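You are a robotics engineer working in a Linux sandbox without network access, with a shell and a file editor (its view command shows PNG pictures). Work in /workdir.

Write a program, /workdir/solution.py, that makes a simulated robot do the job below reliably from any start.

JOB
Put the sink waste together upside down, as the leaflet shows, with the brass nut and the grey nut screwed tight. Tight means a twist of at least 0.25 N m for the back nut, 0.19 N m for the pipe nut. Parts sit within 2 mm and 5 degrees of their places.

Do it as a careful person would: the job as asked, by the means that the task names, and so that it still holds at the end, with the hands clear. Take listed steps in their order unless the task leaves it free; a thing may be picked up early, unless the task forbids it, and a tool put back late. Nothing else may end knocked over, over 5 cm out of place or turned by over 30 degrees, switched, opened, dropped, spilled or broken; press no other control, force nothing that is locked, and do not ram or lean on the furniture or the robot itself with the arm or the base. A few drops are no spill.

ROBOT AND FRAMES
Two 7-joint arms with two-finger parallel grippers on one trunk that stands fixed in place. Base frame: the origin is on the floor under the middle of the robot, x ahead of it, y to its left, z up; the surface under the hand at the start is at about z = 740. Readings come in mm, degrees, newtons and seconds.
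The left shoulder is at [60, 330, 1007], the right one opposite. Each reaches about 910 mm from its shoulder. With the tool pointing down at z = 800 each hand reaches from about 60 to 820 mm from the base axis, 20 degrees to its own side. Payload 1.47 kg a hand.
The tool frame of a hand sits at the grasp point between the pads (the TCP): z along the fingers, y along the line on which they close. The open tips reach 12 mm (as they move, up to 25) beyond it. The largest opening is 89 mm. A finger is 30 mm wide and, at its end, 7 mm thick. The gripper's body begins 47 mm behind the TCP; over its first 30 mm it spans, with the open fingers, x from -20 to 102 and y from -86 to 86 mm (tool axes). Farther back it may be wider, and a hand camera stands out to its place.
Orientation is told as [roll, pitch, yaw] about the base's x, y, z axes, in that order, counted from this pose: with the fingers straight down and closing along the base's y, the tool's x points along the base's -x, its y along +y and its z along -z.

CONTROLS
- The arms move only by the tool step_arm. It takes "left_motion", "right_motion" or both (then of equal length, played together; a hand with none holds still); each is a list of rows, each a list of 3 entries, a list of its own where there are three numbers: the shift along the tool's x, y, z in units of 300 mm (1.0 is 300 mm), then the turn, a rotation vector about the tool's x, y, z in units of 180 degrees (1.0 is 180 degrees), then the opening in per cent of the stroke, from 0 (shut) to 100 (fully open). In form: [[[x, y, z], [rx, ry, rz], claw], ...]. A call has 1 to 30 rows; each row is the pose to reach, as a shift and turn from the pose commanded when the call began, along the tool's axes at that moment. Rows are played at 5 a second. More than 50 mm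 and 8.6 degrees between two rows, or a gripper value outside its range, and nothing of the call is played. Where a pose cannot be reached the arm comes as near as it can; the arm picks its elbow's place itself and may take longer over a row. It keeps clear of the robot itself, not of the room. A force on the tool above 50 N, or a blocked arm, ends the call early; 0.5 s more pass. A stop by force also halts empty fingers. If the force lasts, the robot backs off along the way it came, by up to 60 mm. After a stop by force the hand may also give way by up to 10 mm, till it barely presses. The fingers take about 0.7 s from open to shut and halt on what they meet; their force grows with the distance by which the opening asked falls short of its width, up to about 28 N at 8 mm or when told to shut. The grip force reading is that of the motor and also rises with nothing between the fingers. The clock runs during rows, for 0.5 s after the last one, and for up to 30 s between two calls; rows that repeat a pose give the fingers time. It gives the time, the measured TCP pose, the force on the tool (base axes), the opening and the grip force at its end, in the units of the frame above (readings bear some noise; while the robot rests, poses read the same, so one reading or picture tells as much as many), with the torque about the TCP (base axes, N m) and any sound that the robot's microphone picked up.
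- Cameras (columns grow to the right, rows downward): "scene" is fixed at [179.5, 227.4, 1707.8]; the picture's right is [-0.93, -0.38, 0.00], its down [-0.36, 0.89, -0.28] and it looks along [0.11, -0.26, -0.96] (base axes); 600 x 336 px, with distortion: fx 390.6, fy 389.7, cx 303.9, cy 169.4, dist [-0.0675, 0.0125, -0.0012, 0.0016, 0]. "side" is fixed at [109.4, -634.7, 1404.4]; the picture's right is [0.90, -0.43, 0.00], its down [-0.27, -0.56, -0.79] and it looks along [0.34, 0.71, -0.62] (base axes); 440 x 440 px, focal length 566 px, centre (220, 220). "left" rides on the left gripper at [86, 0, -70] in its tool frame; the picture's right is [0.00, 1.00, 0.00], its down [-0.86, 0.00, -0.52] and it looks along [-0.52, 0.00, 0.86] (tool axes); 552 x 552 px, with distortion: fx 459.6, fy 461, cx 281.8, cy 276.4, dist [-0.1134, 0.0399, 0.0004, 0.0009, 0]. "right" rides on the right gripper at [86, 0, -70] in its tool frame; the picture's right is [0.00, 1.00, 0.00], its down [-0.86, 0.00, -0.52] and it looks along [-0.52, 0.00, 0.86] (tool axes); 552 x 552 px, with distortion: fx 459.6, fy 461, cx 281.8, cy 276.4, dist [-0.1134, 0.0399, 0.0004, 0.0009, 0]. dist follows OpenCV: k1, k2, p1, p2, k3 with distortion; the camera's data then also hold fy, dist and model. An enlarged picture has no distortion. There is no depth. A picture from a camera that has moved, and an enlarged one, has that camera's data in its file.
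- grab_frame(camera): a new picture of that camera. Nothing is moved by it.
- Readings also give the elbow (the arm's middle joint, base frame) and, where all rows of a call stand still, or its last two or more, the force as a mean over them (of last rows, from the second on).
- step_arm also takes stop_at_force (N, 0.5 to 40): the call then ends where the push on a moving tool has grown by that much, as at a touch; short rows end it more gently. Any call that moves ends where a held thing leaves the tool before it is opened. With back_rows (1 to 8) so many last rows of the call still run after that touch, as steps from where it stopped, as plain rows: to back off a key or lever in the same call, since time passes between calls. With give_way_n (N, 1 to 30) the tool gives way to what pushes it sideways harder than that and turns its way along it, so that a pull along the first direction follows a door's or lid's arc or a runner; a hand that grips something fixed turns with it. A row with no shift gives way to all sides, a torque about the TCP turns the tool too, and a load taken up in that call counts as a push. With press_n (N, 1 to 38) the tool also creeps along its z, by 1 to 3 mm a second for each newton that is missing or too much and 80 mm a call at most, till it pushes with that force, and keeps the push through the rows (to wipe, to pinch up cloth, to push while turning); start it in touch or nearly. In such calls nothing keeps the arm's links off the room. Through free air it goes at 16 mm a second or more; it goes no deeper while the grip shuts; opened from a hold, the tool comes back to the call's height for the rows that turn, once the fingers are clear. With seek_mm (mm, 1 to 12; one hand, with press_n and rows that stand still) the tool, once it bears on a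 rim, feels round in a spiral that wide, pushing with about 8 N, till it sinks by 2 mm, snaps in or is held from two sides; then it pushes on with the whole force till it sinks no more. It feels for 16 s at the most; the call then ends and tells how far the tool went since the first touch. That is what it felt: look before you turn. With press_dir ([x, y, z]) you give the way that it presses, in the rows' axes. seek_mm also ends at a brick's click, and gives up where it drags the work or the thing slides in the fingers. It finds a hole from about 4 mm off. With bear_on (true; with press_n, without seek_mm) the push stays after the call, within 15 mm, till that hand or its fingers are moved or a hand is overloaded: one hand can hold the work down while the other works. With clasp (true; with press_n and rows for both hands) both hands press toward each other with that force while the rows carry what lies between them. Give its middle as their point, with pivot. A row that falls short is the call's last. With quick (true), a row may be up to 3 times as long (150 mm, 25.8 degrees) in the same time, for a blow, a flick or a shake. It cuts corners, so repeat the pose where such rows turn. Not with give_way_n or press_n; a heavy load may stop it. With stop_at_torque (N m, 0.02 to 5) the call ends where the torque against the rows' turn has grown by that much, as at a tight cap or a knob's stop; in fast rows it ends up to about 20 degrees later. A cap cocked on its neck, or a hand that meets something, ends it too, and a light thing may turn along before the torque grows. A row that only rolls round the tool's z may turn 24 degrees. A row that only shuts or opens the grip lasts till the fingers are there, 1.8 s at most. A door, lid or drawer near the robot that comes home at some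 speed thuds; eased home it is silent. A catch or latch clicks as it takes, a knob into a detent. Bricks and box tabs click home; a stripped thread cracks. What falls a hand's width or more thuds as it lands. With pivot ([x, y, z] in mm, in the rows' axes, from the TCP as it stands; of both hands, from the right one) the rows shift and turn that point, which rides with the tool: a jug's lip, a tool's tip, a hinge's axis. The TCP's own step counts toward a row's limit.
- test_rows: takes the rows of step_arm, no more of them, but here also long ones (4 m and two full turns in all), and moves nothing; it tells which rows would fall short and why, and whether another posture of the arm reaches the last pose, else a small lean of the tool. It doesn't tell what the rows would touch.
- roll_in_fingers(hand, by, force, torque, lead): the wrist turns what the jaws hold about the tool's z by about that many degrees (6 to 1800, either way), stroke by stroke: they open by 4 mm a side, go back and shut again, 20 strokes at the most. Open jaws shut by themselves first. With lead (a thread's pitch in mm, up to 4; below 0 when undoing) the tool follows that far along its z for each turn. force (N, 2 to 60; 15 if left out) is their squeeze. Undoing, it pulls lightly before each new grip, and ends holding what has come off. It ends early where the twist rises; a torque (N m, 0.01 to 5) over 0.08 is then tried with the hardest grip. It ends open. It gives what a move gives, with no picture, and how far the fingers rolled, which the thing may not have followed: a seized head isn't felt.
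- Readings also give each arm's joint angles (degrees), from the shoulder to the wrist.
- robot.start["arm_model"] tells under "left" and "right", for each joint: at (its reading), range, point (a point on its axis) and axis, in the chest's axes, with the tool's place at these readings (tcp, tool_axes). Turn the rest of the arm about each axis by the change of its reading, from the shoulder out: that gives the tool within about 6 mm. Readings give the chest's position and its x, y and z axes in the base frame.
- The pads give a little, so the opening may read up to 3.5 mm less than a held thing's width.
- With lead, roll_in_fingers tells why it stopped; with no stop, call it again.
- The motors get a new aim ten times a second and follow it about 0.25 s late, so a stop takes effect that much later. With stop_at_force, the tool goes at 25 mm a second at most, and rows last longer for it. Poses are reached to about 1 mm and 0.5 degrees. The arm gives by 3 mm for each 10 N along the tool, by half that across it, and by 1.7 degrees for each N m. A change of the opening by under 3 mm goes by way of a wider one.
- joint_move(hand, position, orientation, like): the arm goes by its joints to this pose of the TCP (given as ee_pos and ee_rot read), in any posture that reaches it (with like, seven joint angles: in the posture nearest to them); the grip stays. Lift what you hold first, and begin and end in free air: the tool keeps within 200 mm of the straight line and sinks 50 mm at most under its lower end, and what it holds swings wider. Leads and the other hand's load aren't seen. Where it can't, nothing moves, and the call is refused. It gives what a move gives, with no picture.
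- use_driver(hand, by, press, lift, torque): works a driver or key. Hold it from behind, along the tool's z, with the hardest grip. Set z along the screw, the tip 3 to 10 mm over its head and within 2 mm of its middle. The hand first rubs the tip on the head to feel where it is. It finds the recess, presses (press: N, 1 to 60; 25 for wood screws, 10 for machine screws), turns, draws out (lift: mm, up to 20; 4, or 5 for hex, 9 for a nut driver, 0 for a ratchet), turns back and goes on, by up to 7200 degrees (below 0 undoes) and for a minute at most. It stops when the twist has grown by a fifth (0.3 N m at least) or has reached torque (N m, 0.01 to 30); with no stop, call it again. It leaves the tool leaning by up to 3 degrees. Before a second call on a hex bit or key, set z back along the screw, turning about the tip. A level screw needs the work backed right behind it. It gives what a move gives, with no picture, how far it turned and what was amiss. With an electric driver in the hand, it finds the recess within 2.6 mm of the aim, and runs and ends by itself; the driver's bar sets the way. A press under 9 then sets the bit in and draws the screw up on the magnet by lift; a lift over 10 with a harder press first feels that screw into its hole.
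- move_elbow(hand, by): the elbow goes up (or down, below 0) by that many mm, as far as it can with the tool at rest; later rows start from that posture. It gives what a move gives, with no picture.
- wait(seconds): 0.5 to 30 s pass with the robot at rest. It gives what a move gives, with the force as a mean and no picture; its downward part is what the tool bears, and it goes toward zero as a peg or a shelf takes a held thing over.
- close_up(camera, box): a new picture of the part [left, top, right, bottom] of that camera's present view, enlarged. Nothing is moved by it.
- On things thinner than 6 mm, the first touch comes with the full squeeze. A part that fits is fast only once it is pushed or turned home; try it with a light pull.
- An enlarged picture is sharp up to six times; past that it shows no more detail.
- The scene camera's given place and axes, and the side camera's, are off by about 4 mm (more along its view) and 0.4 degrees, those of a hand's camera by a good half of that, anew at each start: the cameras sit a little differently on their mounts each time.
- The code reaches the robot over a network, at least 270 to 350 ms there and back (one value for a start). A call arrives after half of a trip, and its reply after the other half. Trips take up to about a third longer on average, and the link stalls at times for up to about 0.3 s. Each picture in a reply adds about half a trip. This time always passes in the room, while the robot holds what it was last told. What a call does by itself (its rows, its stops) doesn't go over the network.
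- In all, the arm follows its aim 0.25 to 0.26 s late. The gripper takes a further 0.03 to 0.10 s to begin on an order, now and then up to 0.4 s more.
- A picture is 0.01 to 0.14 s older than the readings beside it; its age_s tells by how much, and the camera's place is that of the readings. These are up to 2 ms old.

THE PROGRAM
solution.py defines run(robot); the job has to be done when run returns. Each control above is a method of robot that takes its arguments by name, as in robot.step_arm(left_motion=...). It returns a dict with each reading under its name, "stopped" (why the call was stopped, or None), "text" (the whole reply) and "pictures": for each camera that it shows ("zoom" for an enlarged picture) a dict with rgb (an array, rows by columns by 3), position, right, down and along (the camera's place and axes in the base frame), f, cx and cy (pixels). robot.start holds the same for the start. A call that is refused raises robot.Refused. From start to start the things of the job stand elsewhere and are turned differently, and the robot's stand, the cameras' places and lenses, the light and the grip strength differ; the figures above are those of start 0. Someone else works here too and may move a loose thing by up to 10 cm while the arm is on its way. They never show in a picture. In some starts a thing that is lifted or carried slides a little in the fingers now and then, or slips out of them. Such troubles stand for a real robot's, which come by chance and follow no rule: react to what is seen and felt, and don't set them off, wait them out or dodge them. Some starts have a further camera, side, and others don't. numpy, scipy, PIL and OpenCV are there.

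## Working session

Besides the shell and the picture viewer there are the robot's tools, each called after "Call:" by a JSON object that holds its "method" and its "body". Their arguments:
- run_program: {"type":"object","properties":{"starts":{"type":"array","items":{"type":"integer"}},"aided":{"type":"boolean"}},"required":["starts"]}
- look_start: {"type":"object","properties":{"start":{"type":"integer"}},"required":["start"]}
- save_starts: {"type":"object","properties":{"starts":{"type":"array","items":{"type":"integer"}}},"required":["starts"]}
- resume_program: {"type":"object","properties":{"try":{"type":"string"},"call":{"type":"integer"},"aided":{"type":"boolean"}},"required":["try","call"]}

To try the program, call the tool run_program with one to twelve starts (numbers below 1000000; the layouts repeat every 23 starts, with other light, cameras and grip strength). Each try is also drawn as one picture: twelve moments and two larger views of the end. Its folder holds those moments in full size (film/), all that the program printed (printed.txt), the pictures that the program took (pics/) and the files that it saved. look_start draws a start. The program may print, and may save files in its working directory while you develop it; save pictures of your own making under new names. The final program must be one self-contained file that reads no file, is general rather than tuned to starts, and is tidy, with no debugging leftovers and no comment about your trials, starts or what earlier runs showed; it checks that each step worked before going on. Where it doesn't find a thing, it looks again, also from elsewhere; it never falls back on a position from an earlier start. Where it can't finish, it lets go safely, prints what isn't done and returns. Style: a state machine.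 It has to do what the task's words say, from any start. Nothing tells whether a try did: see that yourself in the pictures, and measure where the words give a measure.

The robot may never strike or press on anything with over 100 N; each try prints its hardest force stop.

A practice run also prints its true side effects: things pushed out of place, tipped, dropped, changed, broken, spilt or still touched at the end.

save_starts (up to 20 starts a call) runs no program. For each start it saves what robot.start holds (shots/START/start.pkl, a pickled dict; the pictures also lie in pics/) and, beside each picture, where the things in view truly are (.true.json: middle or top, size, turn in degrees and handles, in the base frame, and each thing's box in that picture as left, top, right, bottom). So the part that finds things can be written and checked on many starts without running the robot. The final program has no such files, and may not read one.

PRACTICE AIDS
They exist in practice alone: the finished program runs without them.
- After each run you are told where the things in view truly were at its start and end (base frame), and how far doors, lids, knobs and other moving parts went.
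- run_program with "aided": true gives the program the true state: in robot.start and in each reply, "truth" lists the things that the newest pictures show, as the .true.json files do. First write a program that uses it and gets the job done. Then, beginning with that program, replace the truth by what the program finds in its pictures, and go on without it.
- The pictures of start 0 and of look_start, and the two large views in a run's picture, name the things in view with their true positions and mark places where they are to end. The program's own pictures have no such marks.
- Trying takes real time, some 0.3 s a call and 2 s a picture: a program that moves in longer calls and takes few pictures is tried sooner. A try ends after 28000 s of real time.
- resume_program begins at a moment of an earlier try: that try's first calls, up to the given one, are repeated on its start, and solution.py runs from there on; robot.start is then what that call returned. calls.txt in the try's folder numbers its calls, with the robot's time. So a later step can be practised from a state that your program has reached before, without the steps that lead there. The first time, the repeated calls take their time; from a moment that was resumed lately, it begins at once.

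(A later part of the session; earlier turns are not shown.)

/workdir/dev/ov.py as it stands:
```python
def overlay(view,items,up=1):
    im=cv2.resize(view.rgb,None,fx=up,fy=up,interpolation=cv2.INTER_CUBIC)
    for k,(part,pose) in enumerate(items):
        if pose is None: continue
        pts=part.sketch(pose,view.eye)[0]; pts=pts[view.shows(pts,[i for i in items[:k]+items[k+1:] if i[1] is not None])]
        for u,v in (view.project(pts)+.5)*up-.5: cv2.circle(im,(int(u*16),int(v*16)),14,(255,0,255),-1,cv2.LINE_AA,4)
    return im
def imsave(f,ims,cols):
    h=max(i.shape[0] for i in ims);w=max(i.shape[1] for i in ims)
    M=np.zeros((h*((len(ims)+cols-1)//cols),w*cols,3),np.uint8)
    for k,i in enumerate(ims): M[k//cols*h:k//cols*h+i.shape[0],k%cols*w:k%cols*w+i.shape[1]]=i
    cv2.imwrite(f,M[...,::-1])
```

```bash
cd /workdir; export OMP_NUM_THREADS=1; cat dev/show.py dev/vl.py; python dev/show.py view/a.png 032_start89:65 032_start89:68 032_start89:71 032_start89:67
```

```text
import sys
exec(open('/workdir/dev/vl.py').read())
ims=[]
for a in sys.argv[2:]:
    run,n=a.split(':'); v=loadv(run,int(n))
    items=[(BYNAME[f[0]],Pose(*f[1])) for f in v.fits if f[1] is not None]
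    raw=v.rgb.copy(); im=raw.copy()
    for part,pose in items:
        pts=part.sketch(pose,v.eye)[0]; pts=pts[v.shows(pts)]
        for x,y in v.project(pts): cv2.circle(im,(int(round(x)),int(round(y))),1,(0,255,0),-1)
    both=np.vstack([cv2.resize(raw,(480,480),interpolation=cv2.INTER_AREA),cv2.resize(im,(480,480),interpolation=cv2.INTER_AREA)])
    cv2.putText(both,a,(5,20),0,0.6,(255,255,0),2); ims.append(both)
cv2.imwrite(sys.argv[1],np.hstack(ims)[...,::-1])
import glob,pickle,time,sys
exec(''.join(open(f).read() for f in sorted(glob.glob('/workdir/src/[a-f]_*.py'))))
exec(open('/workdir/dev/ov.py').read())
np.set_printoptions(precision=1,suppress=True,linewidth=200)
BYNAME={p.name:p for p in PARTS}
def loadv(run,n):
    d=pickle.load(open(f'/workdir/runs/{run}/v{n:03d}.pkl','rb')); v=View.__new__(View)
    v.rgb=cv2.imdecode(d['rgb'],1); v.tones=np.sqrt(v.rgb.astype(np.float32)+4)*16
    v.camera=Pose(*d['camera']); v.hand=Pose(*d['hand']); v.fingers=d['fingers']; v.focal=d['focal']; v.centre=d['centre']; v.distortion=d['distortion']; v.plans={}
    v.truth=d['truth']; v.fits=[]
    try:
        f=open(f'/workdir/runs/{run}/v{n:03d}.fit','rb')
        while True: v.fits.append(pickle.load(f))
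    except Exception: pass
    return v
def true_pose(v,part): return part.centred(np.array(v.truth[part.name]['centre'],float),UP)
```

View /workdir/view/a.png

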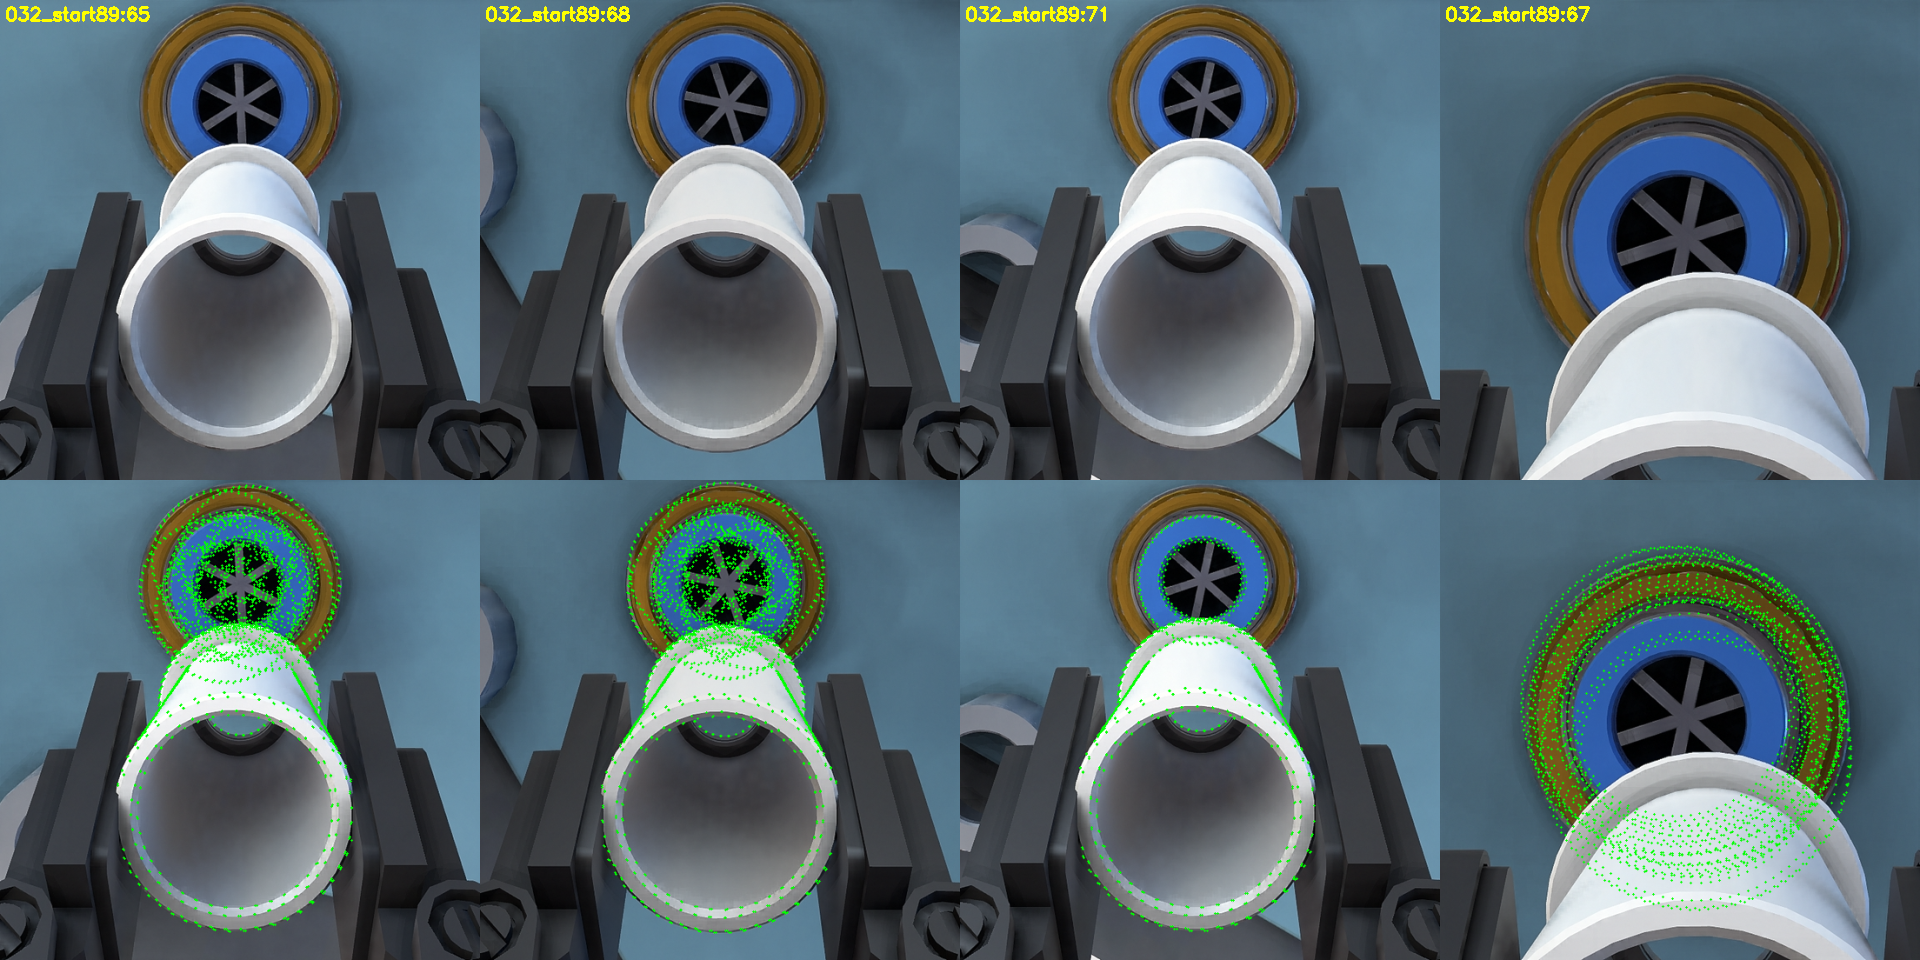

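```bash
cd /workdir; sed -n '200,218p;228,246p;327,340p' runs/032_start89/printed.txt | cut -c1-210; echo; sed -n '496,530p' runs/032_start89/printed.txt | cut -c1-230; echo ----83; grep -n -A16 "STATE tighten back" runs/032_start83/printed.txt | cut -c1-210 | head -60
```

```text
STATE screw back nut t427.6 cpu67
      l step_29 t429.0 [532.5, -57.7, 784.2] [-0.4, 0.1, -116.4] F [-1.0, 0.6, -0.4] T [0.06, 0.11, 0.02] g 60.8 26.2 q [37, 39, 2, 91, -2, 49, 104] STOP3 TORQUE  torque=0.10
      l step_9 t432.3 [533.2, -59.2, 787.7] [0.4, -0.2, -110.0] F [-0.6, -0.2, 9.4] T [0.09, 0.12, 0.04] g 61.4 27.6 q [38, 39, 1, 91, -1, 48, 110]   
      l step_29 t433.4 [532.5, -59.0, 786.2] [0.3, 0.0, -111.2] F [0.7, 0.2, -0.6] T [0.0, 0.05, -0.02] g 61.3 26.4 q [38, 39, 1, 91, -1, 48, 109] STOP2 TORQUE  torque=0.10
      l step_9 t436.7 [533.6, -59.3, 788.3] [0.4, -0.3, -110.2] F [-1.1, -0.5, 10.1] T [-0.01, -0.01, -0.05] g 61.3 27.8 q [38, 39, 1, 91, -1, 48, 109]   
STATE tighten back nut t436.7 cpu67
    REL start back nut (78.0, [533.0, -60.0, 767.0]) 100.0 -126.0 rel 22.0
      l step_4 t438.9 [532.9, -58.3, 783.7] [0.0, 0.1, -110.2] F [0.9, -1.3, 19.3] T [-0.27, -0.56, 0.09] g 60.6 27.3 q [38, 39, 1, 91, -1, 48, 109]   
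      l step_2 t440.2 [531.8, -58.3, 783.6] [0.0, 0.0, -110.2] F [1.2, -0.8, 26.5] T [0.17, 0.69, -0.08] g 60.6 26.8 q [38, 39, 1, 91, -1, 48, 109]   
      l step_11 t443.3 [532.2, -58.4, 783.6] [0.0, -0.1, -139.5] F [1.4, -0.6, 27.2] T [0.5, 0.46, 0.26] g 60.6 26.5 q [33, 40, 7, 91, -5, 48, 83]   torque=0.50
      l step_4 t445.0 [532.9, -59.3, 783.7] [-0.1, -0.1, -139.9] F [0.4, -0.3, -3.5] T [0.05, -0.03, -0.04] g 60.6 27.0 q [33, 40, 6, 91, -5, 49, 83]   
    REL factor 2 reached False back nut (51.0, [532.0, -60.0, 768.0]) 73.0 -126.0 rel 22.0
      l step_5 t447.4 [532.6, -59.0, 783.6] [0.1, 0.1, -139.4] F [2.6, -3.0, 22.7] T [0.43, 0.35, -0.07] g 60.6 27.6 q [34, 40, 6, 91, -5, 48, 83]   
      l step_2 t448.8 [532.6, -58.4, 783.7] [0.0, 0.1, -139.3] F [0.57, -0.15, 24.24] T [-0.53, -0.44, 0.12] g 60.6 27.1 q [34, 40, 6, 91, -5, 48, 83]   
      l step_6 t450.9 [532.3, -58.0, 783.7] [0.0, -0.1, -154.1] F [-0.4, 0.3, 26.9] T [0.32, 0.33, 0.34] g 60.6 27.2 q [31, 40, 9, 91, -8, 48, 70]   torque=0.31
      l step_4 t452.6 [533.6, -58.8, 783.8] [0.0, -0.1, -154.4] F [0.2, 0.2, -2.7] T [-0.01, -0.05, -0.04] g 60.6 26.5 q [31, 40, 9, 91, -8, 49, 69]   
    REL factor 1.25 reached False back nut (37.0, [532.0, -60.0, 767.0]) 59.0 -126.0 rel 22.0
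      l step_3 t454.8 [533.6, -58.6, 785.3] [0.0, -0.1, -154.4] F [0.11, 0.23, -0.37] T [0.0, 0.0, 0.0] g 77.5 0.1 q [31, 40, 9, 91, -8, 49, 69]   
STATE check back nut t454.8 cpu67
STATE screw back nut t470.3 cpu69
      l step_29 t476.8 [529.9, -57.4, 783.7] [0.0, -0.3, 113.1] F [1.6, -0.4, 4.2] T [-0.14, -0.01, 0.03] g 60.8 28.0 q [17, 43, 28, 91, -24, 51, -12] STOP18 TORQUE  torque=0.10
      l step_17 t481.6 [534.3, -60.1, 785.7] [-0.1, 0.0, -109.3] F [-1.0, 0.6, 10.6] T [-0.07, -0.06, -0.18] g 60.8 27.0 q [39, 40, 0, 90, 0, 49, 110]   
      l step_29 t482.8 [533.5, -58.9, 784.3] [0.1, -0.2, -110.6] F [0.8, 0.9, 0.7] T [0.03, -0.01, -0.01] g 60.8 27.6 q [38, 39, 0, 91, 0, 48, 109] STOP2 TORQUE  torque=0.10
      l step_9 t486.1 [532.7, -60.7, 787.1] [0.1, 0.0, -110.3] F [2.1, -1.4, 8.7] T [-0.04, 0.09, 0.08] g 60.8 28.3 q [39, 39, 0, 91, 0, 49, 109]   
STATE tighten back nut t486.1 cpu69
    REL start back nut (-99.0, [533.0, -61.0, 767.0]) -77.0 -126.0 rel 22.0
      l step_4 t488.4 [532.5, -60.2, 783.7] [0.0, 0.0, -110.3] F [4.2, -3.2, 19.6] T [-0.08, 0.06, -0.15] g 60.8 28.0 q [39, 40, 0, 91, 0, 48, 109]   
      l step_2 t489.6 [532.2, -60.0, 783.7] [0.0, 0.0, -110.1] F [2.3, -1.2, 26.1] T [0.24, 0.57, -0.06] g 60.8 28.2 q [39, 39, 0, 91, 0, 48, 109]   
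      l step_11 t493.1 [532.5, -58.8, 783.8] [0.0, 0.0, -139.8] F [2.0, -2.5, 25.3] T [0.51, 0.38, 0.17] g 60.8 28.2 q [34, 40, 6, 91, -5, 48, 82]   torque=0.50
      l step_4 t494.9 [533.4, -60.3, 783.6] [0.0, 0.0, -139.9] F [0.0, 1.1, 0.1] T [-0.02, -0.05, -0.01] g 60.8 27.8 q [34, 40, 6, 91, -5, 49, 82]   
    REL factor 2 reached False back nut (-128.0, [533.0, -61.0, 767.0]) -106.0 -126.0 rel 22.0
      l step_5 t497.3 [532.5, -59.4, 783.9] [0.0, 0.2, -139.8] F [3.8, -2.5, 23.0] T [0.4, 0.38, 0.0] g 60.8 28.1 q [34, 40, 5, 91, -5, 48, 83]   
      l step_2 t498.6 [532.3, -59.2, 783.9] [0.0, 0.2, -139.7] F [-1.6, 3.4, 26.7] T [-0.38, -0.18, 0.18] g 60.8 27.7 q [34, 40, 5, 91, -5, 48, 83]   
      l step_6 t500.6 [533.2, -59.3, 783.7] [0.0, 0.0, -154.6] F [1.5, -0.6, 27.3] T [0.62, 0.28, 0.23] g 60.8 27.8 q [32, 40, 8, 91, -7, 49, 69]   torque=0.31
      l step_4 t502.4 [532.2, -61.0, 783.8] [0.0, -0.1, -154.7] F [-0.7, 1.0, -0.5] T [-0.02, -0.04, 0.0] g 60.8 27.6 q [32, 40, 8, 91, -7, 49, 69]   
    REL factor 1.25 reached False back nut (-143.0, [532.0, -61.0, 767.0]) -121.0 -126.0 rel 22.0
      l step_3 t505.0 [533.0, -61.5, 784.9] [0.0, -0.1, -154.7] F [0.2, -0.02, -0.76] T [0.01, -0.04, -0.02] g 77.7 0.1 q [32, 40, 8, 90, -7, 49, 69]   
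STATE check back nut t505.0 cpu69
STATE tighten back nut t626.0 cpu77
    REL start back nut (87.0, [535.0, -63.0, 767.0]) 109.0 -126.0 rel 22.0
      l step_4 t628.2 [534.1, -63.0, 783.4] [0.0, 0.2, -140.0] F [2.7, -2.9, 21.2] T [-0.26, -0.28, -0.02] g 62.1 28.1 q [34, 40, 6, 90, -5, 49, 83]   
      l step_2 t629.5 [534.0, -62.9, 783.3] [0.0, 0.2, -140.0] F [2.9, -3.1, 23.7] T [0.14, 0.07, -0.11] g 62.1 27.9 q [34, 40, 6, 90, -5, 49, 83]   
      l step_11 t634.2 [534.0, -62.0, 783.4] [0.0, 0.2, -168.9] F [0.6, -0.4, 27.8] T [-0.08, 0.0, 0.37] g 62.1 27.7 q [30, 41, 11, 90, -10, 49, 56]   torque=0.50
      l step_4 t635.9 [534.7, -62.1, 783.5] [0.0, -0.2, -168.8] F [0.0, 0.3, -0.5] T [-0.05, 0.01, -0.02] g 62.1 27.7 q [30, 41, 11, 90, -9, 49, 56]   
    REL factor 2 reached False back nut (60.0, [535.0, -62.0, 767.0]) 83.0 -126.0 rel 23.0
      l step_5 t638.3 [535.0, -62.3, 783.4] [0.0, 0.1, -168.7] F [-0.3, 1.5, 29.0] T [0.05, 0.08, 0.26] g 62.1 28.1 q [30, 41, 11, 90, -9, 49, 56]   
      l step_2 t639.6 [535.1, -62.3, 783.4] [-0.1, 0.0, -168.7] F [-1.0, 1.7, 26.3] T [-0.66, -0.19, -0.05] g 62.1 27.5 q [30, 41, 11, 90, -9, 49, 56]   
      l step_6 t641.4 [535.0, -62.6, 783.5] [-0.1, 0.2, -173.8] F [-0.5, 1.0, 0.4] T [-0.05, 0.01, 0.01] g 61.6 26.8 q [29, 41, 12, 90, -10, 49, 52] STOP3 TORQUE  torque=0.31
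      l step_2 t642.7 [533.8, -61.9, 783.7] [0.0, 0.3, -173.7] F [-0.1, 0.6, 0.1] T [-0.08, 0.09, -0.01] g 61.6 27.4 q [29, 40, 12, 90, -10, 49, 52]   
    REL factor 1.25 reached True back nut (55.0, [534.0, -62.0, 767.0]) 78.0 -126.0 rel 23.0
      l step_3 t645.0 [533.5, -62.1, 783.7] [0.0, 0.2, -173.8] F [-0.12, 0.26, 0.18] T [0.03, 0.02, -0.03] g 78.1 0.1 q [29, 40, 12, 90, -10, 49, 52]   
STATE check back nut t645.0 cpu77

    REL before pipe nut (-172.0, [532.0, -64.0, 796.0]) 18.0 -141.0 rel -170.0
      r step_8 t930.8 [525.6, -61.6, 842.3] [0.1, 43.2, 170.1] F [0.14, -0.01, 0.13] T [-0.01, 0.01, 0.0] g 36.5 0.1 q [49, 14, -13, 129, -81, 26, 119]   
      r step_3 t932.2 [526.6, -61.9, 843.5] [0.1, 43.2, 170.0] F [-0.04, -0.08, 0.0] T [-0.02, 0.02, 0.02] g 36.5 0.0 q [48, 14, -13, 129, -81, 26, 119]   
      r step_3 t933.8 [527.4, -62.0, 842.4] [0.1, 43.2, 170.0] F [0.0, -0.26, 0.03] T [-0.04, 0.02, 0.0] g 36.5 0.1 q [48, 14, -14, 129, -81, 26, 119]   
      r step_3 t935.3 [527.4, -62.0, 842.4] [0.1, 43.2, 170.1] F [0.03, 0.49, 0.16] T [-0.01, 0.0, 0.02] g 36.5 0.1 q [48, 14, -14, 129, -81, 26, 119]   
      r step_3 t937.3 [526.8, -61.1, 840.1] [0.1, 42.7, 170.0] F [0.4, -1.0, 1.1] T [-0.01, 0.02, 0.02] g 36.5 0.1 q [48, 15, -13, 129, -81, 26, 119]   
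      r step_7 t939.4 [526.4, -62.1, 837.5] [0.1, 43.2, 170.0] F [-0.6, 0.3, 1.1] T [0.02, 0.0, -0.01] g 36.5 0.0 q [48, 15, -13, 129, -82, 26, 120] STOP6 TOUCH  _force=5.00
    SHORT 5.836232357991321
      r step_4 t941.7 [526.5, -62.2, 837.0] [-0.3, 43.4, 169.7] F [2.7, 0.2, 31.4] T [-0.25, -0.24, 0.07] g 37.4 1.7 q [48, 15, -13, 129, -83, 26, 121]   
      r step_2 t943.0 [526.4, -62.2, 837.0] [-0.4, 43.5, 169.7] F [3.8, 0.0, 30.6] T [-0.18, -0.28, 0.04] g 37.4 2.7 q [48, 15, -13, 129, -83, 26, 121]   
      r step_7 t944.5 [526.2, -61.7, 837.4] [-0.2, 43.6, 164.8] F [-1.3, -0.5, 2.4] T [-0.04, 0.06, -0.04] g 36.6 0.5 q [49, 16, -12, 127, -78, 30, 121] STOP3 TORQUE  torque=0.25
      r step_2 t945.8 [527.3, -61.1, 837.6] [-0.2, 42.7, 164.7] F [-1.0, -1.1, 2.8] T [-0.02, 0.0, -0.03] g 36.2 0.0 q [49, 16, -12, 127, -76, 30, 119]   
    REL factor 1.3 reached True pipe nut (-177.0, [531.0, -64.0, 796.0]) 18.0 -141.0 rel -165.0
      r step_4 t948.0 [527.7, -61.4, 838.5] [-0.1, 42.7, 170.0] F [-1.0, -0.1, 3.3] T [-0.03, -0.01, 0.0] g 36.2 0.1 q [48, 15, -13, 128, -81, 26, 119]   
    REL start pipe nut (-177.0, [531.0, -64.0, 796.0]) 18.0 -141.0 rel -165.0
      r step_4 t950.3 [525.8, -60.6, 837.7] [-0.3, 41.8, 169.7] F [2.1, -1.3, 36.6] T [0.06, 0.47, 0.03] g 36.2 0.0 q [47, 15, -13, 128, -80, 25, 118]   
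      r step_2 t951.6 [525.5, -60.4, 837.6] [-0.3, 41.8, 169.7] F [1.1, -1.0, 33.5] T [0.06, 0.47, 0.03] g 36.2 0.0 q [47, 15, -13, 128, -80, 25, 118]   
      r step_7 t953.5 [524.9, -60.7, 837.7] [0.0, 42.9, 163.2] F [-0.9, -0.5, 2.4] T [0.01, -0.01, 0.03] g 36.2 0.0 q [49, 16, -11, 127, -74, 32, 120] STOP4 TORQUE  torque=0.30
      r step_2 t954.8 [527.9, -60.4, 837.6] [0.0, 42.9, 163.0] F [-0.5, 0.0, 2.7] T [0.0, -0.03, -0.01] g 36.2 0.2 q [49, 16, -11, 126, -74, 32, 119]   
    REL factor 1.6 reached True pipe nut (-179.0, [531.0, -64.0, 796.0]) 18.0 -141.0 rel -163.0
      r step_4 t957.0 [526.9, -61.8, 837.4] [0.2, 42.9, 169.9] F [-0.9, 0.3, 1.9] T [-0.04, 0.0, -0.01] g 36.2 0.0 q [47, 15, -12, 128, -82, 26, 119]   
    REL start pipe nut (-179.0, [531.0, -64.0, 796.0]) 18.0 -141.0 rel -163.0
      r step_4 t959.2 [526.9, -61.7, 837.1] [-0.1, 43.0, 169.7] F [4.1, -0.1, 32.1] T [-0.16, -0.1, 0.07] g 36.9 0.7 q [47, 15, -12, 128, -82, 26, 120]   
      r step_2 t960.5 [526.8, -61.7, 837.1] [-0.1, 43.1, 169.6] F [4.7, 1.0, 32.0] T [-0.11, -0.11, 0.09] g 36.9 0.3 q [47, 15, -12, 128, -82, 26, 120]   
      r step_7 t963.0 [526.7, -60.4, 837.2] [0.0, 43.6, 161.1] F [-0.2, 0.0, -0.4] T [-0.01, -0.01, 0.0] g 36.5 0.0 q [49, 17, -10, 126, -73, 34, 121] STOP4 TORQUE  torque=0.36
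      r step_2 t964.2 [527.0, -60.5, 837.3] [0.0, 43.0, 160.9] F [0.0, -1.1, 2.8] T [-0.01, 0.0, -0.04] g 36.7 0.4 q [49, 17, -10, 126, -72, 34, 120]   
    REL factor 1.9 reached True pipe nut (176.0, [531.0, -64.0, 796.0]) 17.0 -142.0 rel -159.0
      r step_5 t966.7 [527.9, -62.1, 838.8] [-0.1, 43.0, 169.7] F [0.0, -1.0, 3.7] T [-0.02, 0.03, 0.0] g 36.1 0.0 q [47, 15, -12, 128, -82, 26, 120]   
    REL start pipe nut (176.0, [531.0, -64.0, 796.0]) 17.0 -142.0 rel -159.0
      r step_4 t969.0 [526.0, -62.0, 838.3] [-0.1, 41.9, 169.6] F [1.9, -0.9, 33.9] T [-0.06, 0.53, 0.17] g 36.1 0.1 q [46, 15, -12, 128, -80, 26, 118]   
      r step_2 t970.3 [525.9, -61.8, 838.3] [-0.3, 42.0, 169.5] F [1.8, -0.5, 32.2] T [0.05, 0.53, 0.02] g 36.1 0.1 q [46, 15, -12, 129, -80, 26, 118]   
      r step_7 t974.1 [526.4, -61.3, 836.7] [0.9, 43.4, 150.9] F [2.8, -2.0, 32.0] T [-0.32, -0.1, 0.37] g 38.3 4.5 q [50, 20, -8, 121, -63, 43, 121]   torque=0.42
      r step_4 t976.1 [527.6, -60.8, 838.1] [0.2, 42.7, 150.3] F [0.8, -0.8, 0.6] T [0.02, 0.02, 0.0] g 36.6 0.1 q [49, 20, -8, 121, -62, 43, 121] STOP4 the held thing left the tool  
Setback: the right hand was stopped on its way
STATE recover pipe nut t976.1 cpu105
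----83
149:STATE tighten back nut t358.5 cpu80
150-    REL start back nut (-121.0, [431.0, 41.0, 767.0]) -92.0 87.0 rel 29.0
151-      r step_4 t360.9 [430.6, 39.8, 783.8] [0.0, -0.3, -40.1] F [0.4, -0.7, 29.9] T [0.08, -0.01, 0.02] g 61.2 20.5 q [42, 25, 3, 115, -2, 38, -93]   
152-      r step_2 t362.2 [430.6, 39.8, 783.8] [0.0, -0.3, -40.1] F [-1.2, -2.8, 32.7] T [0.15, -0.03, 0.0] g 61.2 20.4 q [42, 25, 3, 115, -2, 38, -93]   
153-      r step_11 t366.5 [429.9, 41.3, 783.7] [0.0, -0.2, -68.8] F [-1.7, -0.3, 32.3] T [0.04, 0.1, 0.45] g 60.9 20.5 q [46, 25, -1, 115, 1, 38, -66]   torque=0.50
154-      r step_4 t369.0 [430.9, 40.3, 783.9] [0.0, 0.0, -68.5] F [1.0, -0.1, -0.4] T [0.01, 0.02, 0.01] g 60.9 20.3 q [46, 25, -1, 115, 1, 38, -67]   
155-    REL factor 2 reached False back nut (-147.0, [431.0, 41.0, 767.0]) -112.0 87.0 rel 35.0
156-      r step_5 t371.5 [430.7, 40.5, 783.8] [0.0, -0.3, -68.5] F [-1.0, -2.2, 30.3] T [-0.12, 0.37, 0.11] g 60.9 20.7 q [46, 25, -1, 115, 0, 39, -66]   
157-      r step_2 t373.0 [430.8, 40.4, 783.7] [0.0, 0.0, -68.5] F [-0.28, -1.68, 29.09] T [-0.01, -0.11, -0.1] g 60.9 20.8 q [46, 25, -1, 115, 0, 38, -67]   
158-      r step_6 t375.8 [430.4, 41.2, 784.0] [0.0, -0.1, -82.8] F [-0.6, -1.0, 28.4] T [-0.04, 0.21, 0.27] g 60.9 20.8 q [50, 25, -5, 115, 3, 39, -54]   torque=0.31
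159-      r step_4 t377.5 [431.1, 40.8, 784.3] [0.0, -0.1, -82.9] F [-0.3, -0.5, 0.3] T [0.0, 0.0, -0.01] g 60.9 20.6 q [50, 25, -5, 115, 3, 39, -54]   
160-    REL factor 1.25 reached False back nut (-161.0, [431.0, 41.0, 768.0]) -125.0 87.0 rel 36.0
161-      r step_3 t380.7 [431.1, 40.7, 784.0] [0.0, -0.1, -82.9] F [-0.01, 0.03, -0.11] T [-0.01, -0.01, -0.01] g 77.5 0.0 q [50, 25, -5, 115, 3, 39, -54]   
162-STATE check back nut t380.7 cpu80
163-      r step_9 t383.8 [431.6, 52.6, 868.0] [0.2, 0.1, -89.7] F [-0.11, -0.03, 0.32] T [-0.01, -0.01, -0.01] g 88.3 0.0 q [51, 18, -5, 110, 2, 51, -46]   
164-STATE check_nut back nut t383.8 cpu80
165-    SEE v49 back nut 0.77 [431.4  42.4 769. ] tilt 0.0 err [0.4 1.4 2. ] tilt 0
--
177:STATE tighten back nut t406.2 cpu82
178-    REL start back nut (-169.0, [431.0, 42.0, 767.0]) -133.0 87.0 rel 36.0
179-      r step_4 t408.6 [431.9, 41.3, 783.5] [0.0, 0.2, -30.0] F [1.6, 1.3, 24.1] T [0.44, -0.3, 0.01] g 62.0 20.7 q [41, 25, 3, 115, -2, 39, -103]   
180-      r step_2 t409.9 [431.9, 41.3, 783.5] [0.0, 0.3, -30.0] F [-0.8, 0.9, 30.2] T [-0.13, 0.13, 0.0] g 62.0 20.7 q [41, 25, 3, 115, -2, 39, -103]   
181-      r step_11 t415.0 [432.0, 42.0, 783.3] [0.0, 0.3, -59.3] F [0.0, 0.2, 30.4] T [0.07, -0.05, 0.31] g 62.1 21.0 q [46, 25, -1, 115, 1, 38, -76]   torque=0.50
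182-      r step_4 t416.9 [431.7, 41.1, 783.7] [-0.2, -0.2, -59.6] F [-0.4, -1.1, 0.1] T [0.04, -0.05, 0.0] g 62.1 20.9 q [46, 25, -1, 115, 0, 39, -75]   
183-    REL factor 2 reached False back nut (162.0, [431.0, 42.0, 768.0]) -161.0 87.0 rel 37.0
184-      r step_5 t419.5 [431.8, 41.5, 783.4] [0.0, 0.4, -59.6] F [0.7, 0.1, 30.4] T [0.01, -0.01, 0.03] g 62.1 21.3 q [47, 25, -2, 115, 2, 38, -77]   
185-      r step_2 t420.9 [431.8, 41.5, 783.4] [0.0, 0.4, -59.6] F [-0.1, -1.8, 30.2] T [0.01, 0.01, 0.02] g 62.1 20.8 q [47, 25, -2, 115, 2, 38, -77]   
186-      r step_6 t422.2 [431.5, 42.0, 783.6] [0.0, 0.3, -60.0] F [1.4, 0.1, 0.1] T [0.01, -0.08, 0.01] g 62.1 20.5 q [47, 25, -2, 115, 2, 38, -76] STOP2 TORQUE  torque=0.31
187-      r step_2 t423.4 [431.4, 41.5, 783.6] [0.0, 0.4, -60.0] F [-0.2, 0.8, 2.9] T [-0.09, 0.13, -0.01] g 62.1 20.3 q [47, 25, -2, 115, 2, 38, -76]   
188-    REL factor 1.25 reached True back nut (162.0, [431.0, 42.0, 767.0]) -161.0 87.0 rel 37.0
189-      r step_3 t425.8 [431.6, 41.1, 782.7] [-0.3, -0.1, -60.0] F [0.01, -0.07, 0.31] T [-0.01, 0.01, -0.02] g 77.5 0.2 q [47, 25, -2, 115, 1, 39, -76]   
190-STATE check back nut t425.8 cpu82
191-      r step_9 t429.0 [425.7, 51.3, 867.6] [-0.2, -0.1, -60.0] F [-0.35, -0.36, -0.02] T [0.04, -0.03, 0.02] g 88.8 0.0 q [48, 17, -2, 111, 0, 51, -74]   
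192-STATE check_nut back nut t429.0 cpu82
193-    SEE v51 back nut 0.79 [431.   42.5 769.2] tilt 0.0 err [0.  0.5 2.2] tilt 0
```

```bash
cd /workdir; grep -A48 "REL before" runs/032_start83/printed.txt | cut -c1-210; sed -n '449,496p' runs/032_start89/printed.txt | cut -c1-200
```

```text
    REL before pipe nut (-110.0, [433.0, 41.0, 796.0]) 129.0 30.0 rel -121.0
      r step_8 t694.6 [427.4, 40.6, 843.4] [-0.1, 43.1, -179.6] F [-0.04, 0.06, 0.08] T [-0.03, -0.03, 0.0] g 36.8 0.1 q [66, 13, -13, 131, -77, 30, 121]   
      r step_3 t696.1 [427.2, 41.9, 842.6] [-0.1, 43.1, -179.6] F [0.26, -0.16, 0.04] T [0.01, -0.01, 0.03] g 36.8 0.1 q [66, 13, -13, 131, -77, 30, 121]   
      r step_3 t697.7 [428.3, 40.7, 842.5] [-0.1, 43.1, -179.6] F [0.04, 0.13, -0.01] T [0.03, -0.02, -0.02] g 36.8 0.1 q [66, 13, -13, 131, -77, 30, 121]   
      r step_3 t699.2 [428.2, 40.6, 841.4] [-0.1, 43.1, -179.6] F [-0.31, 0.47, 0.13] T [-0.01, 0.02, 0.01] g 36.8 0.0 q [66, 13, -13, 131, -78, 30, 121]   
      r step_3 t701.3 [427.4, 41.6, 840.4] [0.0, 43.1, 179.9] F [-0.1, 0.0, -0.5] T [0.03, -0.03, 0.0] g 36.8 0.1 q [66, 13, -13, 130, -77, 31, 121]   
      r step_7 t703.1 [427.0, 40.5, 837.5] [0.0, 43.1, 179.9] F [0.3, 0.4, 0.3] T [0.02, -0.01, 0.0] g 36.8 0.1 q [66, 14, -13, 130, -78, 31, 122] STOP4 TOUCH  _force=5.00
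    SHORT 5.766222437592887
      r step_4 t705.4 [427.1, 40.7, 837.1] [0.0, 43.2, 179.7] F [6.3, 2.2, 30.2] T [-0.01, -0.36, 0.12] g 37.5 1.5 q [66, 14, -13, 130, -78, 31, 122]   
      r step_2 t706.7 [427.0, 40.7, 837.1] [0.0, 43.2, 179.7] F [6.2, 0.9, 30.4] T [0.01, -0.35, 0.12] g 37.5 2.0 q [66, 14, -13, 130, -78, 31, 122]   
      r step_7 t709.7 [426.3, 43.2, 837.5] [0.2, 43.3, 166.8] F [-1.2, 0.8, 0.7] T [0.02, 0.03, -0.01] g 35.7 0.1 q [67, 17, -10, 125, -64, 42, 123] STOP6 TORQUE  torque=0.25
      r step_2 t711.1 [427.0, 43.3, 837.4] [0.0, 43.2, 166.7] F [-2.1, 0.7, 2.4] T [0.03, 0.02, 0.02] g 36.8 0.3 q [67, 17, -10, 125, -64, 41, 123]   
    REL factor 1.3 reached True pipe nut (-121.0, [433.0, 41.0, 796.0]) 127.0 29.0 rel -112.0
      r step_5 t713.7 [428.0, 40.1, 837.4] [0.3, 43.0, 179.8] F [-0.4, -0.5, 3.0] T [0.07, 0.01, 0.03] g 36.8 0.1 q [65, 14, -12, 130, -77, 31, 121]   
    REL start pipe nut (-121.0, [433.0, 41.0, 796.0]) 127.0 29.0 rel -112.0
      r step_4 t716.0 [427.9, 40.3, 836.9] [0.1, 43.3, 179.5] F [4.7, 0.1, 33.9] T [0.01, -0.25, 0.09] g 37.9 2.6 q [65, 14, -12, 130, -78, 31, 122]   
      r step_2 t717.4 [427.8, 40.3, 836.9] [0.1, 43.4, 179.5] F [5.7, 1.1, 33.5] T [-0.03, -0.34, 0.14] g 37.9 2.5 q [65, 14, -12, 130, -78, 31, 122]   
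      r step_7 t718.9 [427.2, 41.1, 837.3] [0.2, 43.4, 175.4] F [-1.8, -0.6, 1.7] T [0.02, 0.05, 0.0] g 36.2 0.2 q [65, 15, -11, 129, -73, 35, 122] STOP3 TORQUE  torque=0.30
      r step_2 t720.2 [428.1, 41.1, 837.2] [0.0, 43.2, 175.2] F [-2.7, -0.2, 3.1] T [-0.03, 0.05, -0.01] g 36.9 0.8 q [65, 15, -11, 129, -73, 35, 122]   
    REL factor 1.6 reached True pipe nut (-123.0, [432.0, 41.0, 796.0]) 126.0 27.0 rel -111.0
      r step_4 t722.5 [428.6, 40.8, 838.3] [0.0, 43.3, 179.7] F [-0.4, -0.4, 3.5] T [0.04, 0.03, 0.01] g 36.7 0.1 q [64, 14, -12, 130, -78, 31, 122]   
    REL start pipe nut (-123.0, [432.0, 41.0, 796.0]) 126.0 27.0 rel -111.0
      r step_4 t724.8 [426.6, 41.3, 837.5] [-0.6, 42.5, 179.2] F [1.2, -0.4, 38.0] T [-0.01, 0.38, 0.05] g 36.7 0.0 q [64, 13, -11, 130, -77, 30, 121]   
      r step_2 t726.4 [426.6, 41.3, 837.4] [-0.5, 42.6, 179.3] F [1.05, -0.81, 37.75] T [-0.08, 0.32, 0.04] g 36.7 0.1 q [64, 14, -11, 130, -77, 30, 121]   
      r step_7 t728.5 [426.9, 41.4, 837.3] [0.2, 43.4, 172.3] F [-1.2, -0.2, 2.2] T [0.02, 0.01, -0.01] g 36.0 0.0 q [65, 15, -10, 128, -70, 38, 123] STOP4 TORQUE  torque=0.36
      r step_2 t729.9 [427.4, 41.8, 837.3] [0.1, 42.8, 172.1] F [-1.2, -0.4, 3.2] T [0.01, 0.0, -0.03] g 36.0 0.0 q [65, 15, -10, 127, -69, 37, 122]   
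    REL factor 1.9 reached True pipe nut (-123.0, [432.0, 41.0, 796.0]) 125.0 26.0 rel -112.0
      r step_4 t732.4 [427.8, 41.2, 838.1] [0.2, 42.9, -180.0] F [-1.1, -0.2, 2.4] T [0.01, 0.01, -0.02] g 36.3 0.0 q [63, 14, -11, 130, -77, 31, 121]   
    REL start pipe nut (-123.0, [432.0, 41.0, 796.0]) 125.0 26.0 rel -112.0
      r step_4 t734.7 [427.0, 41.9, 837.3] [-0.2, 42.4, 179.9] F [1.5, 0.6, 34.8] T [-0.04, 0.18, 0.0] g 36.3 0.1 q [63, 14, -11, 130, -77, 31, 121]   
      r step_2 t736.0 [427.0, 41.9, 837.3] [-0.1, 42.5, 179.9] F [1.3, 0.1, 34.5] T [0.03, 0.19, 0.03] g 36.3 0.0 q [63, 14, -11, 130, -77, 31, 121]   
      r step_7 t738.6 [427.1, 42.3, 837.3] [0.0, 43.2, 170.2] F [-1.0, -1.0, 2.5] T [-0.02, -0.01, 0.03] g 36.3 0.0 q [65, 16, -9, 127, -68, 39, 123] STOP5 TORQUE  torque=0.42
      r step_2 t739.9 [428.7, 43.2, 837.6] [-0.1, 43.1, 170.0] F [-2.0, 0.2, 2.6] T [0.01, -0.06, -0.01] g 36.3 0.0 q [64, 16, -9, 126, -68, 39, 122]   
    REL factor 2.2 reached True pipe nut (-123.0, [432.0, 41.0, 796.0]) 125.0 25.0 rel -112.0
      r step_5 t742.4 [427.8, 41.8, 838.1] [-0.1, 42.8, 179.9] F [-0.4, 1.2, 3.0] T [-0.05, 0.0, 0.03] g 36.3 0.1 q [63, 13, -10, 130, -77, 31, 121]   
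    REL start pipe nut (-123.0, [432.0, 41.0, 796.0]) 125.0 25.0 rel -112.0
      r step_4 t744.6 [426.2, 41.5, 837.5] [0.1, 42.0, 179.7] F [0.3, 0.2, 35.3] T [-0.1, 0.38, 0.06] g 36.3 0.1 q [62, 13, -10, 130, -76, 31, 120]   
      r step_2 t745.9 [426.1, 41.5, 837.5] [0.0, 42.1, 179.6] F [0.75, 0.34, 34.31] T [-0.07, 0.33, -0.02] g 36.3 0.1 q [62, 13, -10, 130, -76, 31, 120]   
      r step_7 t749.4 [428.9, 41.9, 836.4] [0.7, 43.7, 161.1] F [4.1, -3.1, 35.8] T [-0.45, -0.26, 0.45] g 39.3 5.2 q [65, 19, -7, 121, -60, 47, 124]   torque=0.76
      r step_4 t751.1 [428.6, 42.5, 837.6] [0.2, 43.1, 160.6] F [-0.1, -1.7, 2.7] T [-0.03, -0.1, 0.0] g 35.8 0.1 q [65, 19, -7, 122, -60, 47, 124]   
    REL factor 4 reached False pipe nut (-125.0, [431.0, 41.0, 796.0]) 123.0 23.0 rel -112.0
      r step_6 t753.0 [428.9, 42.8, 838.5] [0.2, 43.1, 160.7] F [-1.4, -0.5, 2.2] T [-0.05, -0.02, 0.01] g 35.8 0.1 q [65, 19, -6, 121, -60, 47, 124] STOP3 the held thing left the tool  
      r step_2 t755.1 [429.6, 43.3, 843.1] [0.3, 43.1, 160.8] F [-0.5, 0.2, 0.7] T [-0.01, 0.01, 0.02] g 35.8 0.0 q [65, 18, -6, 121, -59, 47, 123]   
      r step_3 t757.0 [429.6, 43.4, 843.2] [0.3, 43.1, 160.8] F [0.09, -0.05, 0.0] T [0.01, 0.0, 0.0] g 70.6 0.0 q [65, 18, -6, 121, -59, 47, 123]   
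TIME CAP
                                                                                                                                                                                                                  
END t 757.0 stack 7 tight 1
STATE reach_nut pipe nut t774.5 cpu103
      l step_3 t778.2 [532.1, -26.9, 957.6] [-0.1, 0.0, -89.8] F [-0.23, -0.02, 0.43] T [-0.03, 0.01, 0.0] g 88.6 0.0 q [41, 24, -5, 86, 2, 69, 125]   
      l joint0 t782.5 [299.8, 520.1, 1080.0] [-0.2, -0.1, 180.0] F [1.2, -0.4, -1.0] T [0.01, 0.0, 0.0] g 88.6 0.1 q [-37, -33, 0, 128, 0, 84, -37]   
      r joint0 t786.2 [479.8, -51.1, 968.7] [0.4, 43.2, 170.1] F [-0.1, 0.3, -0.8] T [-0.01, -0.01, -0.04] g 89.1 0.1 q [38, -6, 4, 133, -58, 39, 96]   
      r step_5 t788.3 [481.8, -50.7, 918.2] [0.3, 43.1, 170.0] F [0.2, -0.2, -0.2] T [0.0, -0.01, 0.02] g 69.0 0.0 q [37, 0, 4, 134, -67, 36, 106]   
      r step_3 t791.4 [481.7, -52.2, 869.6] [0.3, 43.1, 170.0] F [-0.5, 0.3, -0.1] T [0.0, 0.03, 0.03] g 69.0 0.0 q [37, 6, 4, 135, -77, 34, 117]   _force=10.00
    SEE v76 tail pipe 0.84 [532.2 -62.6 844.3] tilt 0.0 err [-0.8 -0.6  1.3] tilt 0
      r step_7 t794.4 [521.2, -59.5, 853.8] [-0.3, 43.0, 170.2] F [0.1, 0.4, 0.3] T [0.04, 0.04, -0.03] g 69.0 0.1 q [34, 12, 1, 130, -82, 29, 118]   
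      r step_9 t797.1 [522.5, -61.7, 820.9] [-0.3, 43.0, 169.7] F [0.8, 0.3, 0.0] T [0.04, -0.02, 0.01] g 69.0 0.0 q [38, 17, -2, 128, -87, 28, 125]   _force=6.00
      r step_3 t799.0 [522.2, -61.9, 821.2] [-0.3, 43.3, 169.7] F [0.4, -2.2, 15.2] T [-0.03, -0.1, 0.03] g 53.6 28.0 q [38, 17, -2, 129, -88, 28, 125]   
STATE screw pipe nut t799.0 cpu104
      r step_11 t802.1 [533.0, -52.9, 820.5] [0.0, 43.3, 80.2] F [1.4, -0.2, 12.9] T [-0.18, 0.02, 0.05] g 53.6 27.9 q [43, 54, -2, 63, -24, 97, 145]   torque=0.10
      r step_14 t806.4 [522.1, -60.8, 819.1] [0.0, 43.0, 169.9] F [0.5, -1.4, 10.8] T [0.04, -0.05, 0.01] g 53.6 27.8 q [40, 17, -5, 128, -87, 28, 125]   
      r step_11 t809.5 [531.8, -51.9, 818.5] [0.1, 43.2, 80.2] F [0.0, 1.0, 11.7] T [-0.01, 0.01, -0.03] g 53.6 27.2 q [44, 54, -3, 63, -22, 96, 145]   torque=0.10
      r step_14 t813.5 [522.5, -60.5, 819.5] [0.1, 43.1, 170.2] F [3.7, 1.2, 10.7] T [-0.04, -0.05, 0.05] g 53.6 27.4 q [40, 17, -4, 128, -87, 28, 125]   
      r step_11 t816.6 [531.9, -53.4, 818.8] [0.3, 43.3, 80.3] F [-2.9, -0.6, 14.1] T [-0.1, 0.2, 0.05] g 53.6 27.5 q [43, 54, -3, 63, -22, 97, 145]   torque=0.10
      r step_14 t820.9 [522.1, -60.5, 817.9] [0.0, 43.2, 170.0] F [2.7, 0.6, 10.8] T [0.01, -0.09, 0.04] g 53.6 28.1 q [40, 17, -4, 128, -88, 28, 126]   
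      r step_11 t824.0 [532.0, -53.0, 817.4] [0.1, 43.3, 80.4] F [-1.0, 1.0, 11.7] T [-0.2, -0.09, 0.04] g 53.6 27.2 q [43, 54, -3, 64, -23, 96, 145]   torque=0.10
      r step_14 t828.1 [521.9, -60.4, 816.8] [0.3, 43.1, 170.3] F [1.2, 1.2, 10.4] T [-0.14, 0.0, -0.02] g 53.6 27.7 q [42, 17, -7, 128, -87, 27, 125]   
      r step_11 t831.2 [530.8, -52.2, 816.1] [0.5, 43.2, 80.3] F [-2.7, 1.1, 11.2] T [-0.15, -0.04, -0.03] g 53.6 27.8 q [44, 54, -5, 63, -21, 96, 144]   torque=0.10
      r step_14 t835.3 [522.3, -60.8, 817.1] [0.0, 43.0, 170.1] F [2.0, -0.4, 10.2] T [0.01, -0.07, 0.03] g 53.6 27.6 q [42, 17, -6, 128, -87, 27, 125]   
      r step_11 t838.4 [532.0, -52.4, 816.9] [0.1, 43.2, 80.1] F [-3.4, -0.2, 12.4] T [-0.17, -0.05, 0.04] g 53.6 27.9 q [44, 54, -4, 63, -21, 96, 145]   torque=0.10
      r step_14 t843.2 [522.1, -60.5, 817.2] [0.0, 43.0, 170.1] F [0.8, 1.8, 10.7] T [0.01, -0.06, -0.04] g 53.6 28.0 q [42, 17, -6, 128, -87, 27, 125]   
      r step_11 t846.3 [532.7, -52.5, 816.3] [0.3, 43.3, 80.3] F [-4.1, -0.2, 13.4] T [-0.24, -0.03, -0.01] g 53.6 28.1 q [44, 55, -4, 63, -21, 96, 144]   torque=0.10
      r step_14 t850.9 [522.2, -60.9, 815.2] [0.2, 43.0, 169.9] F [2.5, 0.1, 9.2] T [-0.04, -0.03, 0.02] g 53.6 27.8 q [44, 18, -8, 128, -87, 27, 125]   
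      r step_11 t854.0 [530.7, -52.5, 814.9] [0.3, 43.2, 80.4] F [-4.0, -0.2, 11.6] T [0.04, -0.12, -0.01] g 53.6 28.1 q [45, 54, -6, 64, -20, 95, 144]   torque=0.10
      r step_14 t858.1 [521.9, -61.1, 816.1] [0.1, 43.0, 170.3] F [1.3, 1.4, 12.0] T [-0.21, -0.01, -0.07] g 53.6 27.7 q [43, 18, -8, 128, -87, 27, 125]   
      r step_11 t861.2 [532.2, -53.5, 815.5] [0.2, 43.3, 80.1] F [-1.9, -0.4, 14.1] T [-0.1, 0.21, 0.03] g 53.6 28.6 q [45, 54, -6, 64, -21, 96, 144]   torque=0.10
      r step_14 t865.3 [521.3, -60.6, 814.9] [0.1, 43.0, 170.2] F [2.2, 1.3, 11.5] T [-0.03, -0.01, 0.03] g 53.6 27.5 q [46, 18, -10, 128, -87, 26, 126]   
      r step_11 t868.4 [531.4, -52.3, 814.3] [0.3, 43.2, 80.3] F [-1.3, 1.3, 11.6] T [-0.12, -0.03, 0.01] g 53.6 27.6 q [46, 55, -7, 64, -19, 95, 143]   torque=0.10
      r step_14 t872.6 [521.2, -60.8, 815.8] [-0.1, 43.1, 170.2] F [1.8, 0.9, 13.7] T [-0.03, -0.03, 0.0] g 53.6 27.9 q [45, 18, -9, 128, -87, 26, 126]   
      r step_11 t875.7 [531.9, -52.9, 815.0] [0.4, 43.4, 80.3] F [-2.1, 1.7, 14.5] T [-0.14, -0.05, 0.0] g 53.6 27.9 q [45, 55, -7, 63, -20, 96, 144]   torque=0.10
      r step_14 t879.8 [521.5, -61.2, 814.2] [-0.2, 43.0, 169.9] F [2.3, 0.9, 11.1] T [0.02, -0.06, 0.08] g 53.6 27.8 q [46, 18, -11, 128, -87, 26, 126]   
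      r step_11 t882.9 [532.0, -52.6, 813.6] [0.2, 43.3, 80.3] F [-2.5, -0.3, 11.4] T [-0.11, -0.12, -0.07] g 53.6 27.7 q [46, 55, -8, 63, -19, 95, 143]   torque=0.10
      r step_14 t887.0 [521.0, -60.9, 813.0] [0.3, 43.0, 170.0] F [0.3, -0.7, 10.5] T [-0.2, -0.01, 0.0] g 53.6 27.7 q [47, 18, -11, 128, -87, 26, 126]   
      r step_11 t890.1 [531.9, -52.3, 812.5] [0.4, 43.2, 80.5] F [-0.7, 1.9, 9.6] T [-0.11, 0.0, -0.01] g 53.6 27.6 q [46, 55, -8, 64, -19, 95, 143]   torque=0.10
      r step_14 t894.2 [523.0, -60.7, 813.0] [0.2, 43.2, 170.0] F [3.8, -0.3, 11.3] T [-0.23, 0.03, -0.04] g 53.6 28.4 q [49, 19, -13, 128, -87, 25, 126]   
      r step_11 t897.3 [531.6, -53.1, 812.1] [0.4, 43.2, 80.4] F [-1.6, 0.0, 13.3] T [-0.15, -0.05, 0.01] g 53.6 28.3 q [47, 55, -9, 64, -18, 95, 143]   torque=0.10
      r step_14 t901.6 [521.3, -61.2, 812.8] [0.2, 43.1, 170.1] F [-0.2, -1.9, 12.9] T [-0.04, -0.05, -0.01] g 53.6 27.2 q [48, 18, -13, 128, -87, 26, 126]   
      r step_11 t904.7 [532.0, -53.1, 812.3] [0.3, 43.3, 80.5] F [-2.2, 0.0, 15.2] T [-0.2, 0.07, 0.0] g 53.6 27.8 q [47, 55, -9, 64, -18, 95, 143]   torque=0.10
      r step_14 t908.8 [522.6, -61.3, 812.3] [-0.2, 43.2, 170.1] F [2.1, 0.9, 11.5] T [0.01, -0.03, -0.02] g 53.6 27.7 q [50, 19, -15, 128, -87, 25, 127]   
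      r step_11 t911.9 [531.6, -53.5, 811.4] [0.1, 43.4, 80.1] F [-2.0, 1.0, 12.6] T [-0.14, -0.12, -0.05] g 53.6 27.2 q [48, 55, -10, 64, -17, 95, 143]   torque=0.10
      r step_14 t916.2 [521.6, -61.2, 812.8] [0.0, 43.0, 170.1] F [0.7, 1.9, 11.4] T [-0.02, -0.04, 0.02] g 53.6 27.7 q [49, 18, -14, 128, -87, 25, 126]   
      r step_11 t918.6 [525.1, -53.1, 812.6] [0.3, 43.1, 121.2] F [-0.8, -0.6, 0.2] T [-0.04, 0.0, -0.02] g 53.6 27.2 q [52, 34, -8, 102, -41, 63, 130] STOP7 TORQUE  torque=0.10
      r step_12 t922.3 [522.9, -60.1, 810.6] [0.1, 42.9, 170.1] F [1.9, -1.4, 11.5] T [-0.05, 0.01, 0.06] g 53.6 27.8 q [49, 19, -14, 128, -86, 25, 126]   
      r step_11 t923.5 [523.2, -59.4, 810.6] [0.1, 42.8, 169.1] F [0.6, 0.2, 1.0] T [-0.04, 0.0, 0.0] g 53.6 27.5 q [49, 19, -14, 127, -85, 26, 126] STOP2 TORQUE  torque=0.10
      r step_9 t926.7 [521.9, -61.7, 811.0] [0.2, 43.2, 170.1] F [1.2, -0.2, 11.2] T [0.05, -0.05, 0.05] g 53.1 27.2 q [49, 19, -14, 128, -87, 25, 127]   
    REL before pipe nut (-172.0, [532.0, -64.0, 796.0]) 18.0 -141.0 rel -170.0
```

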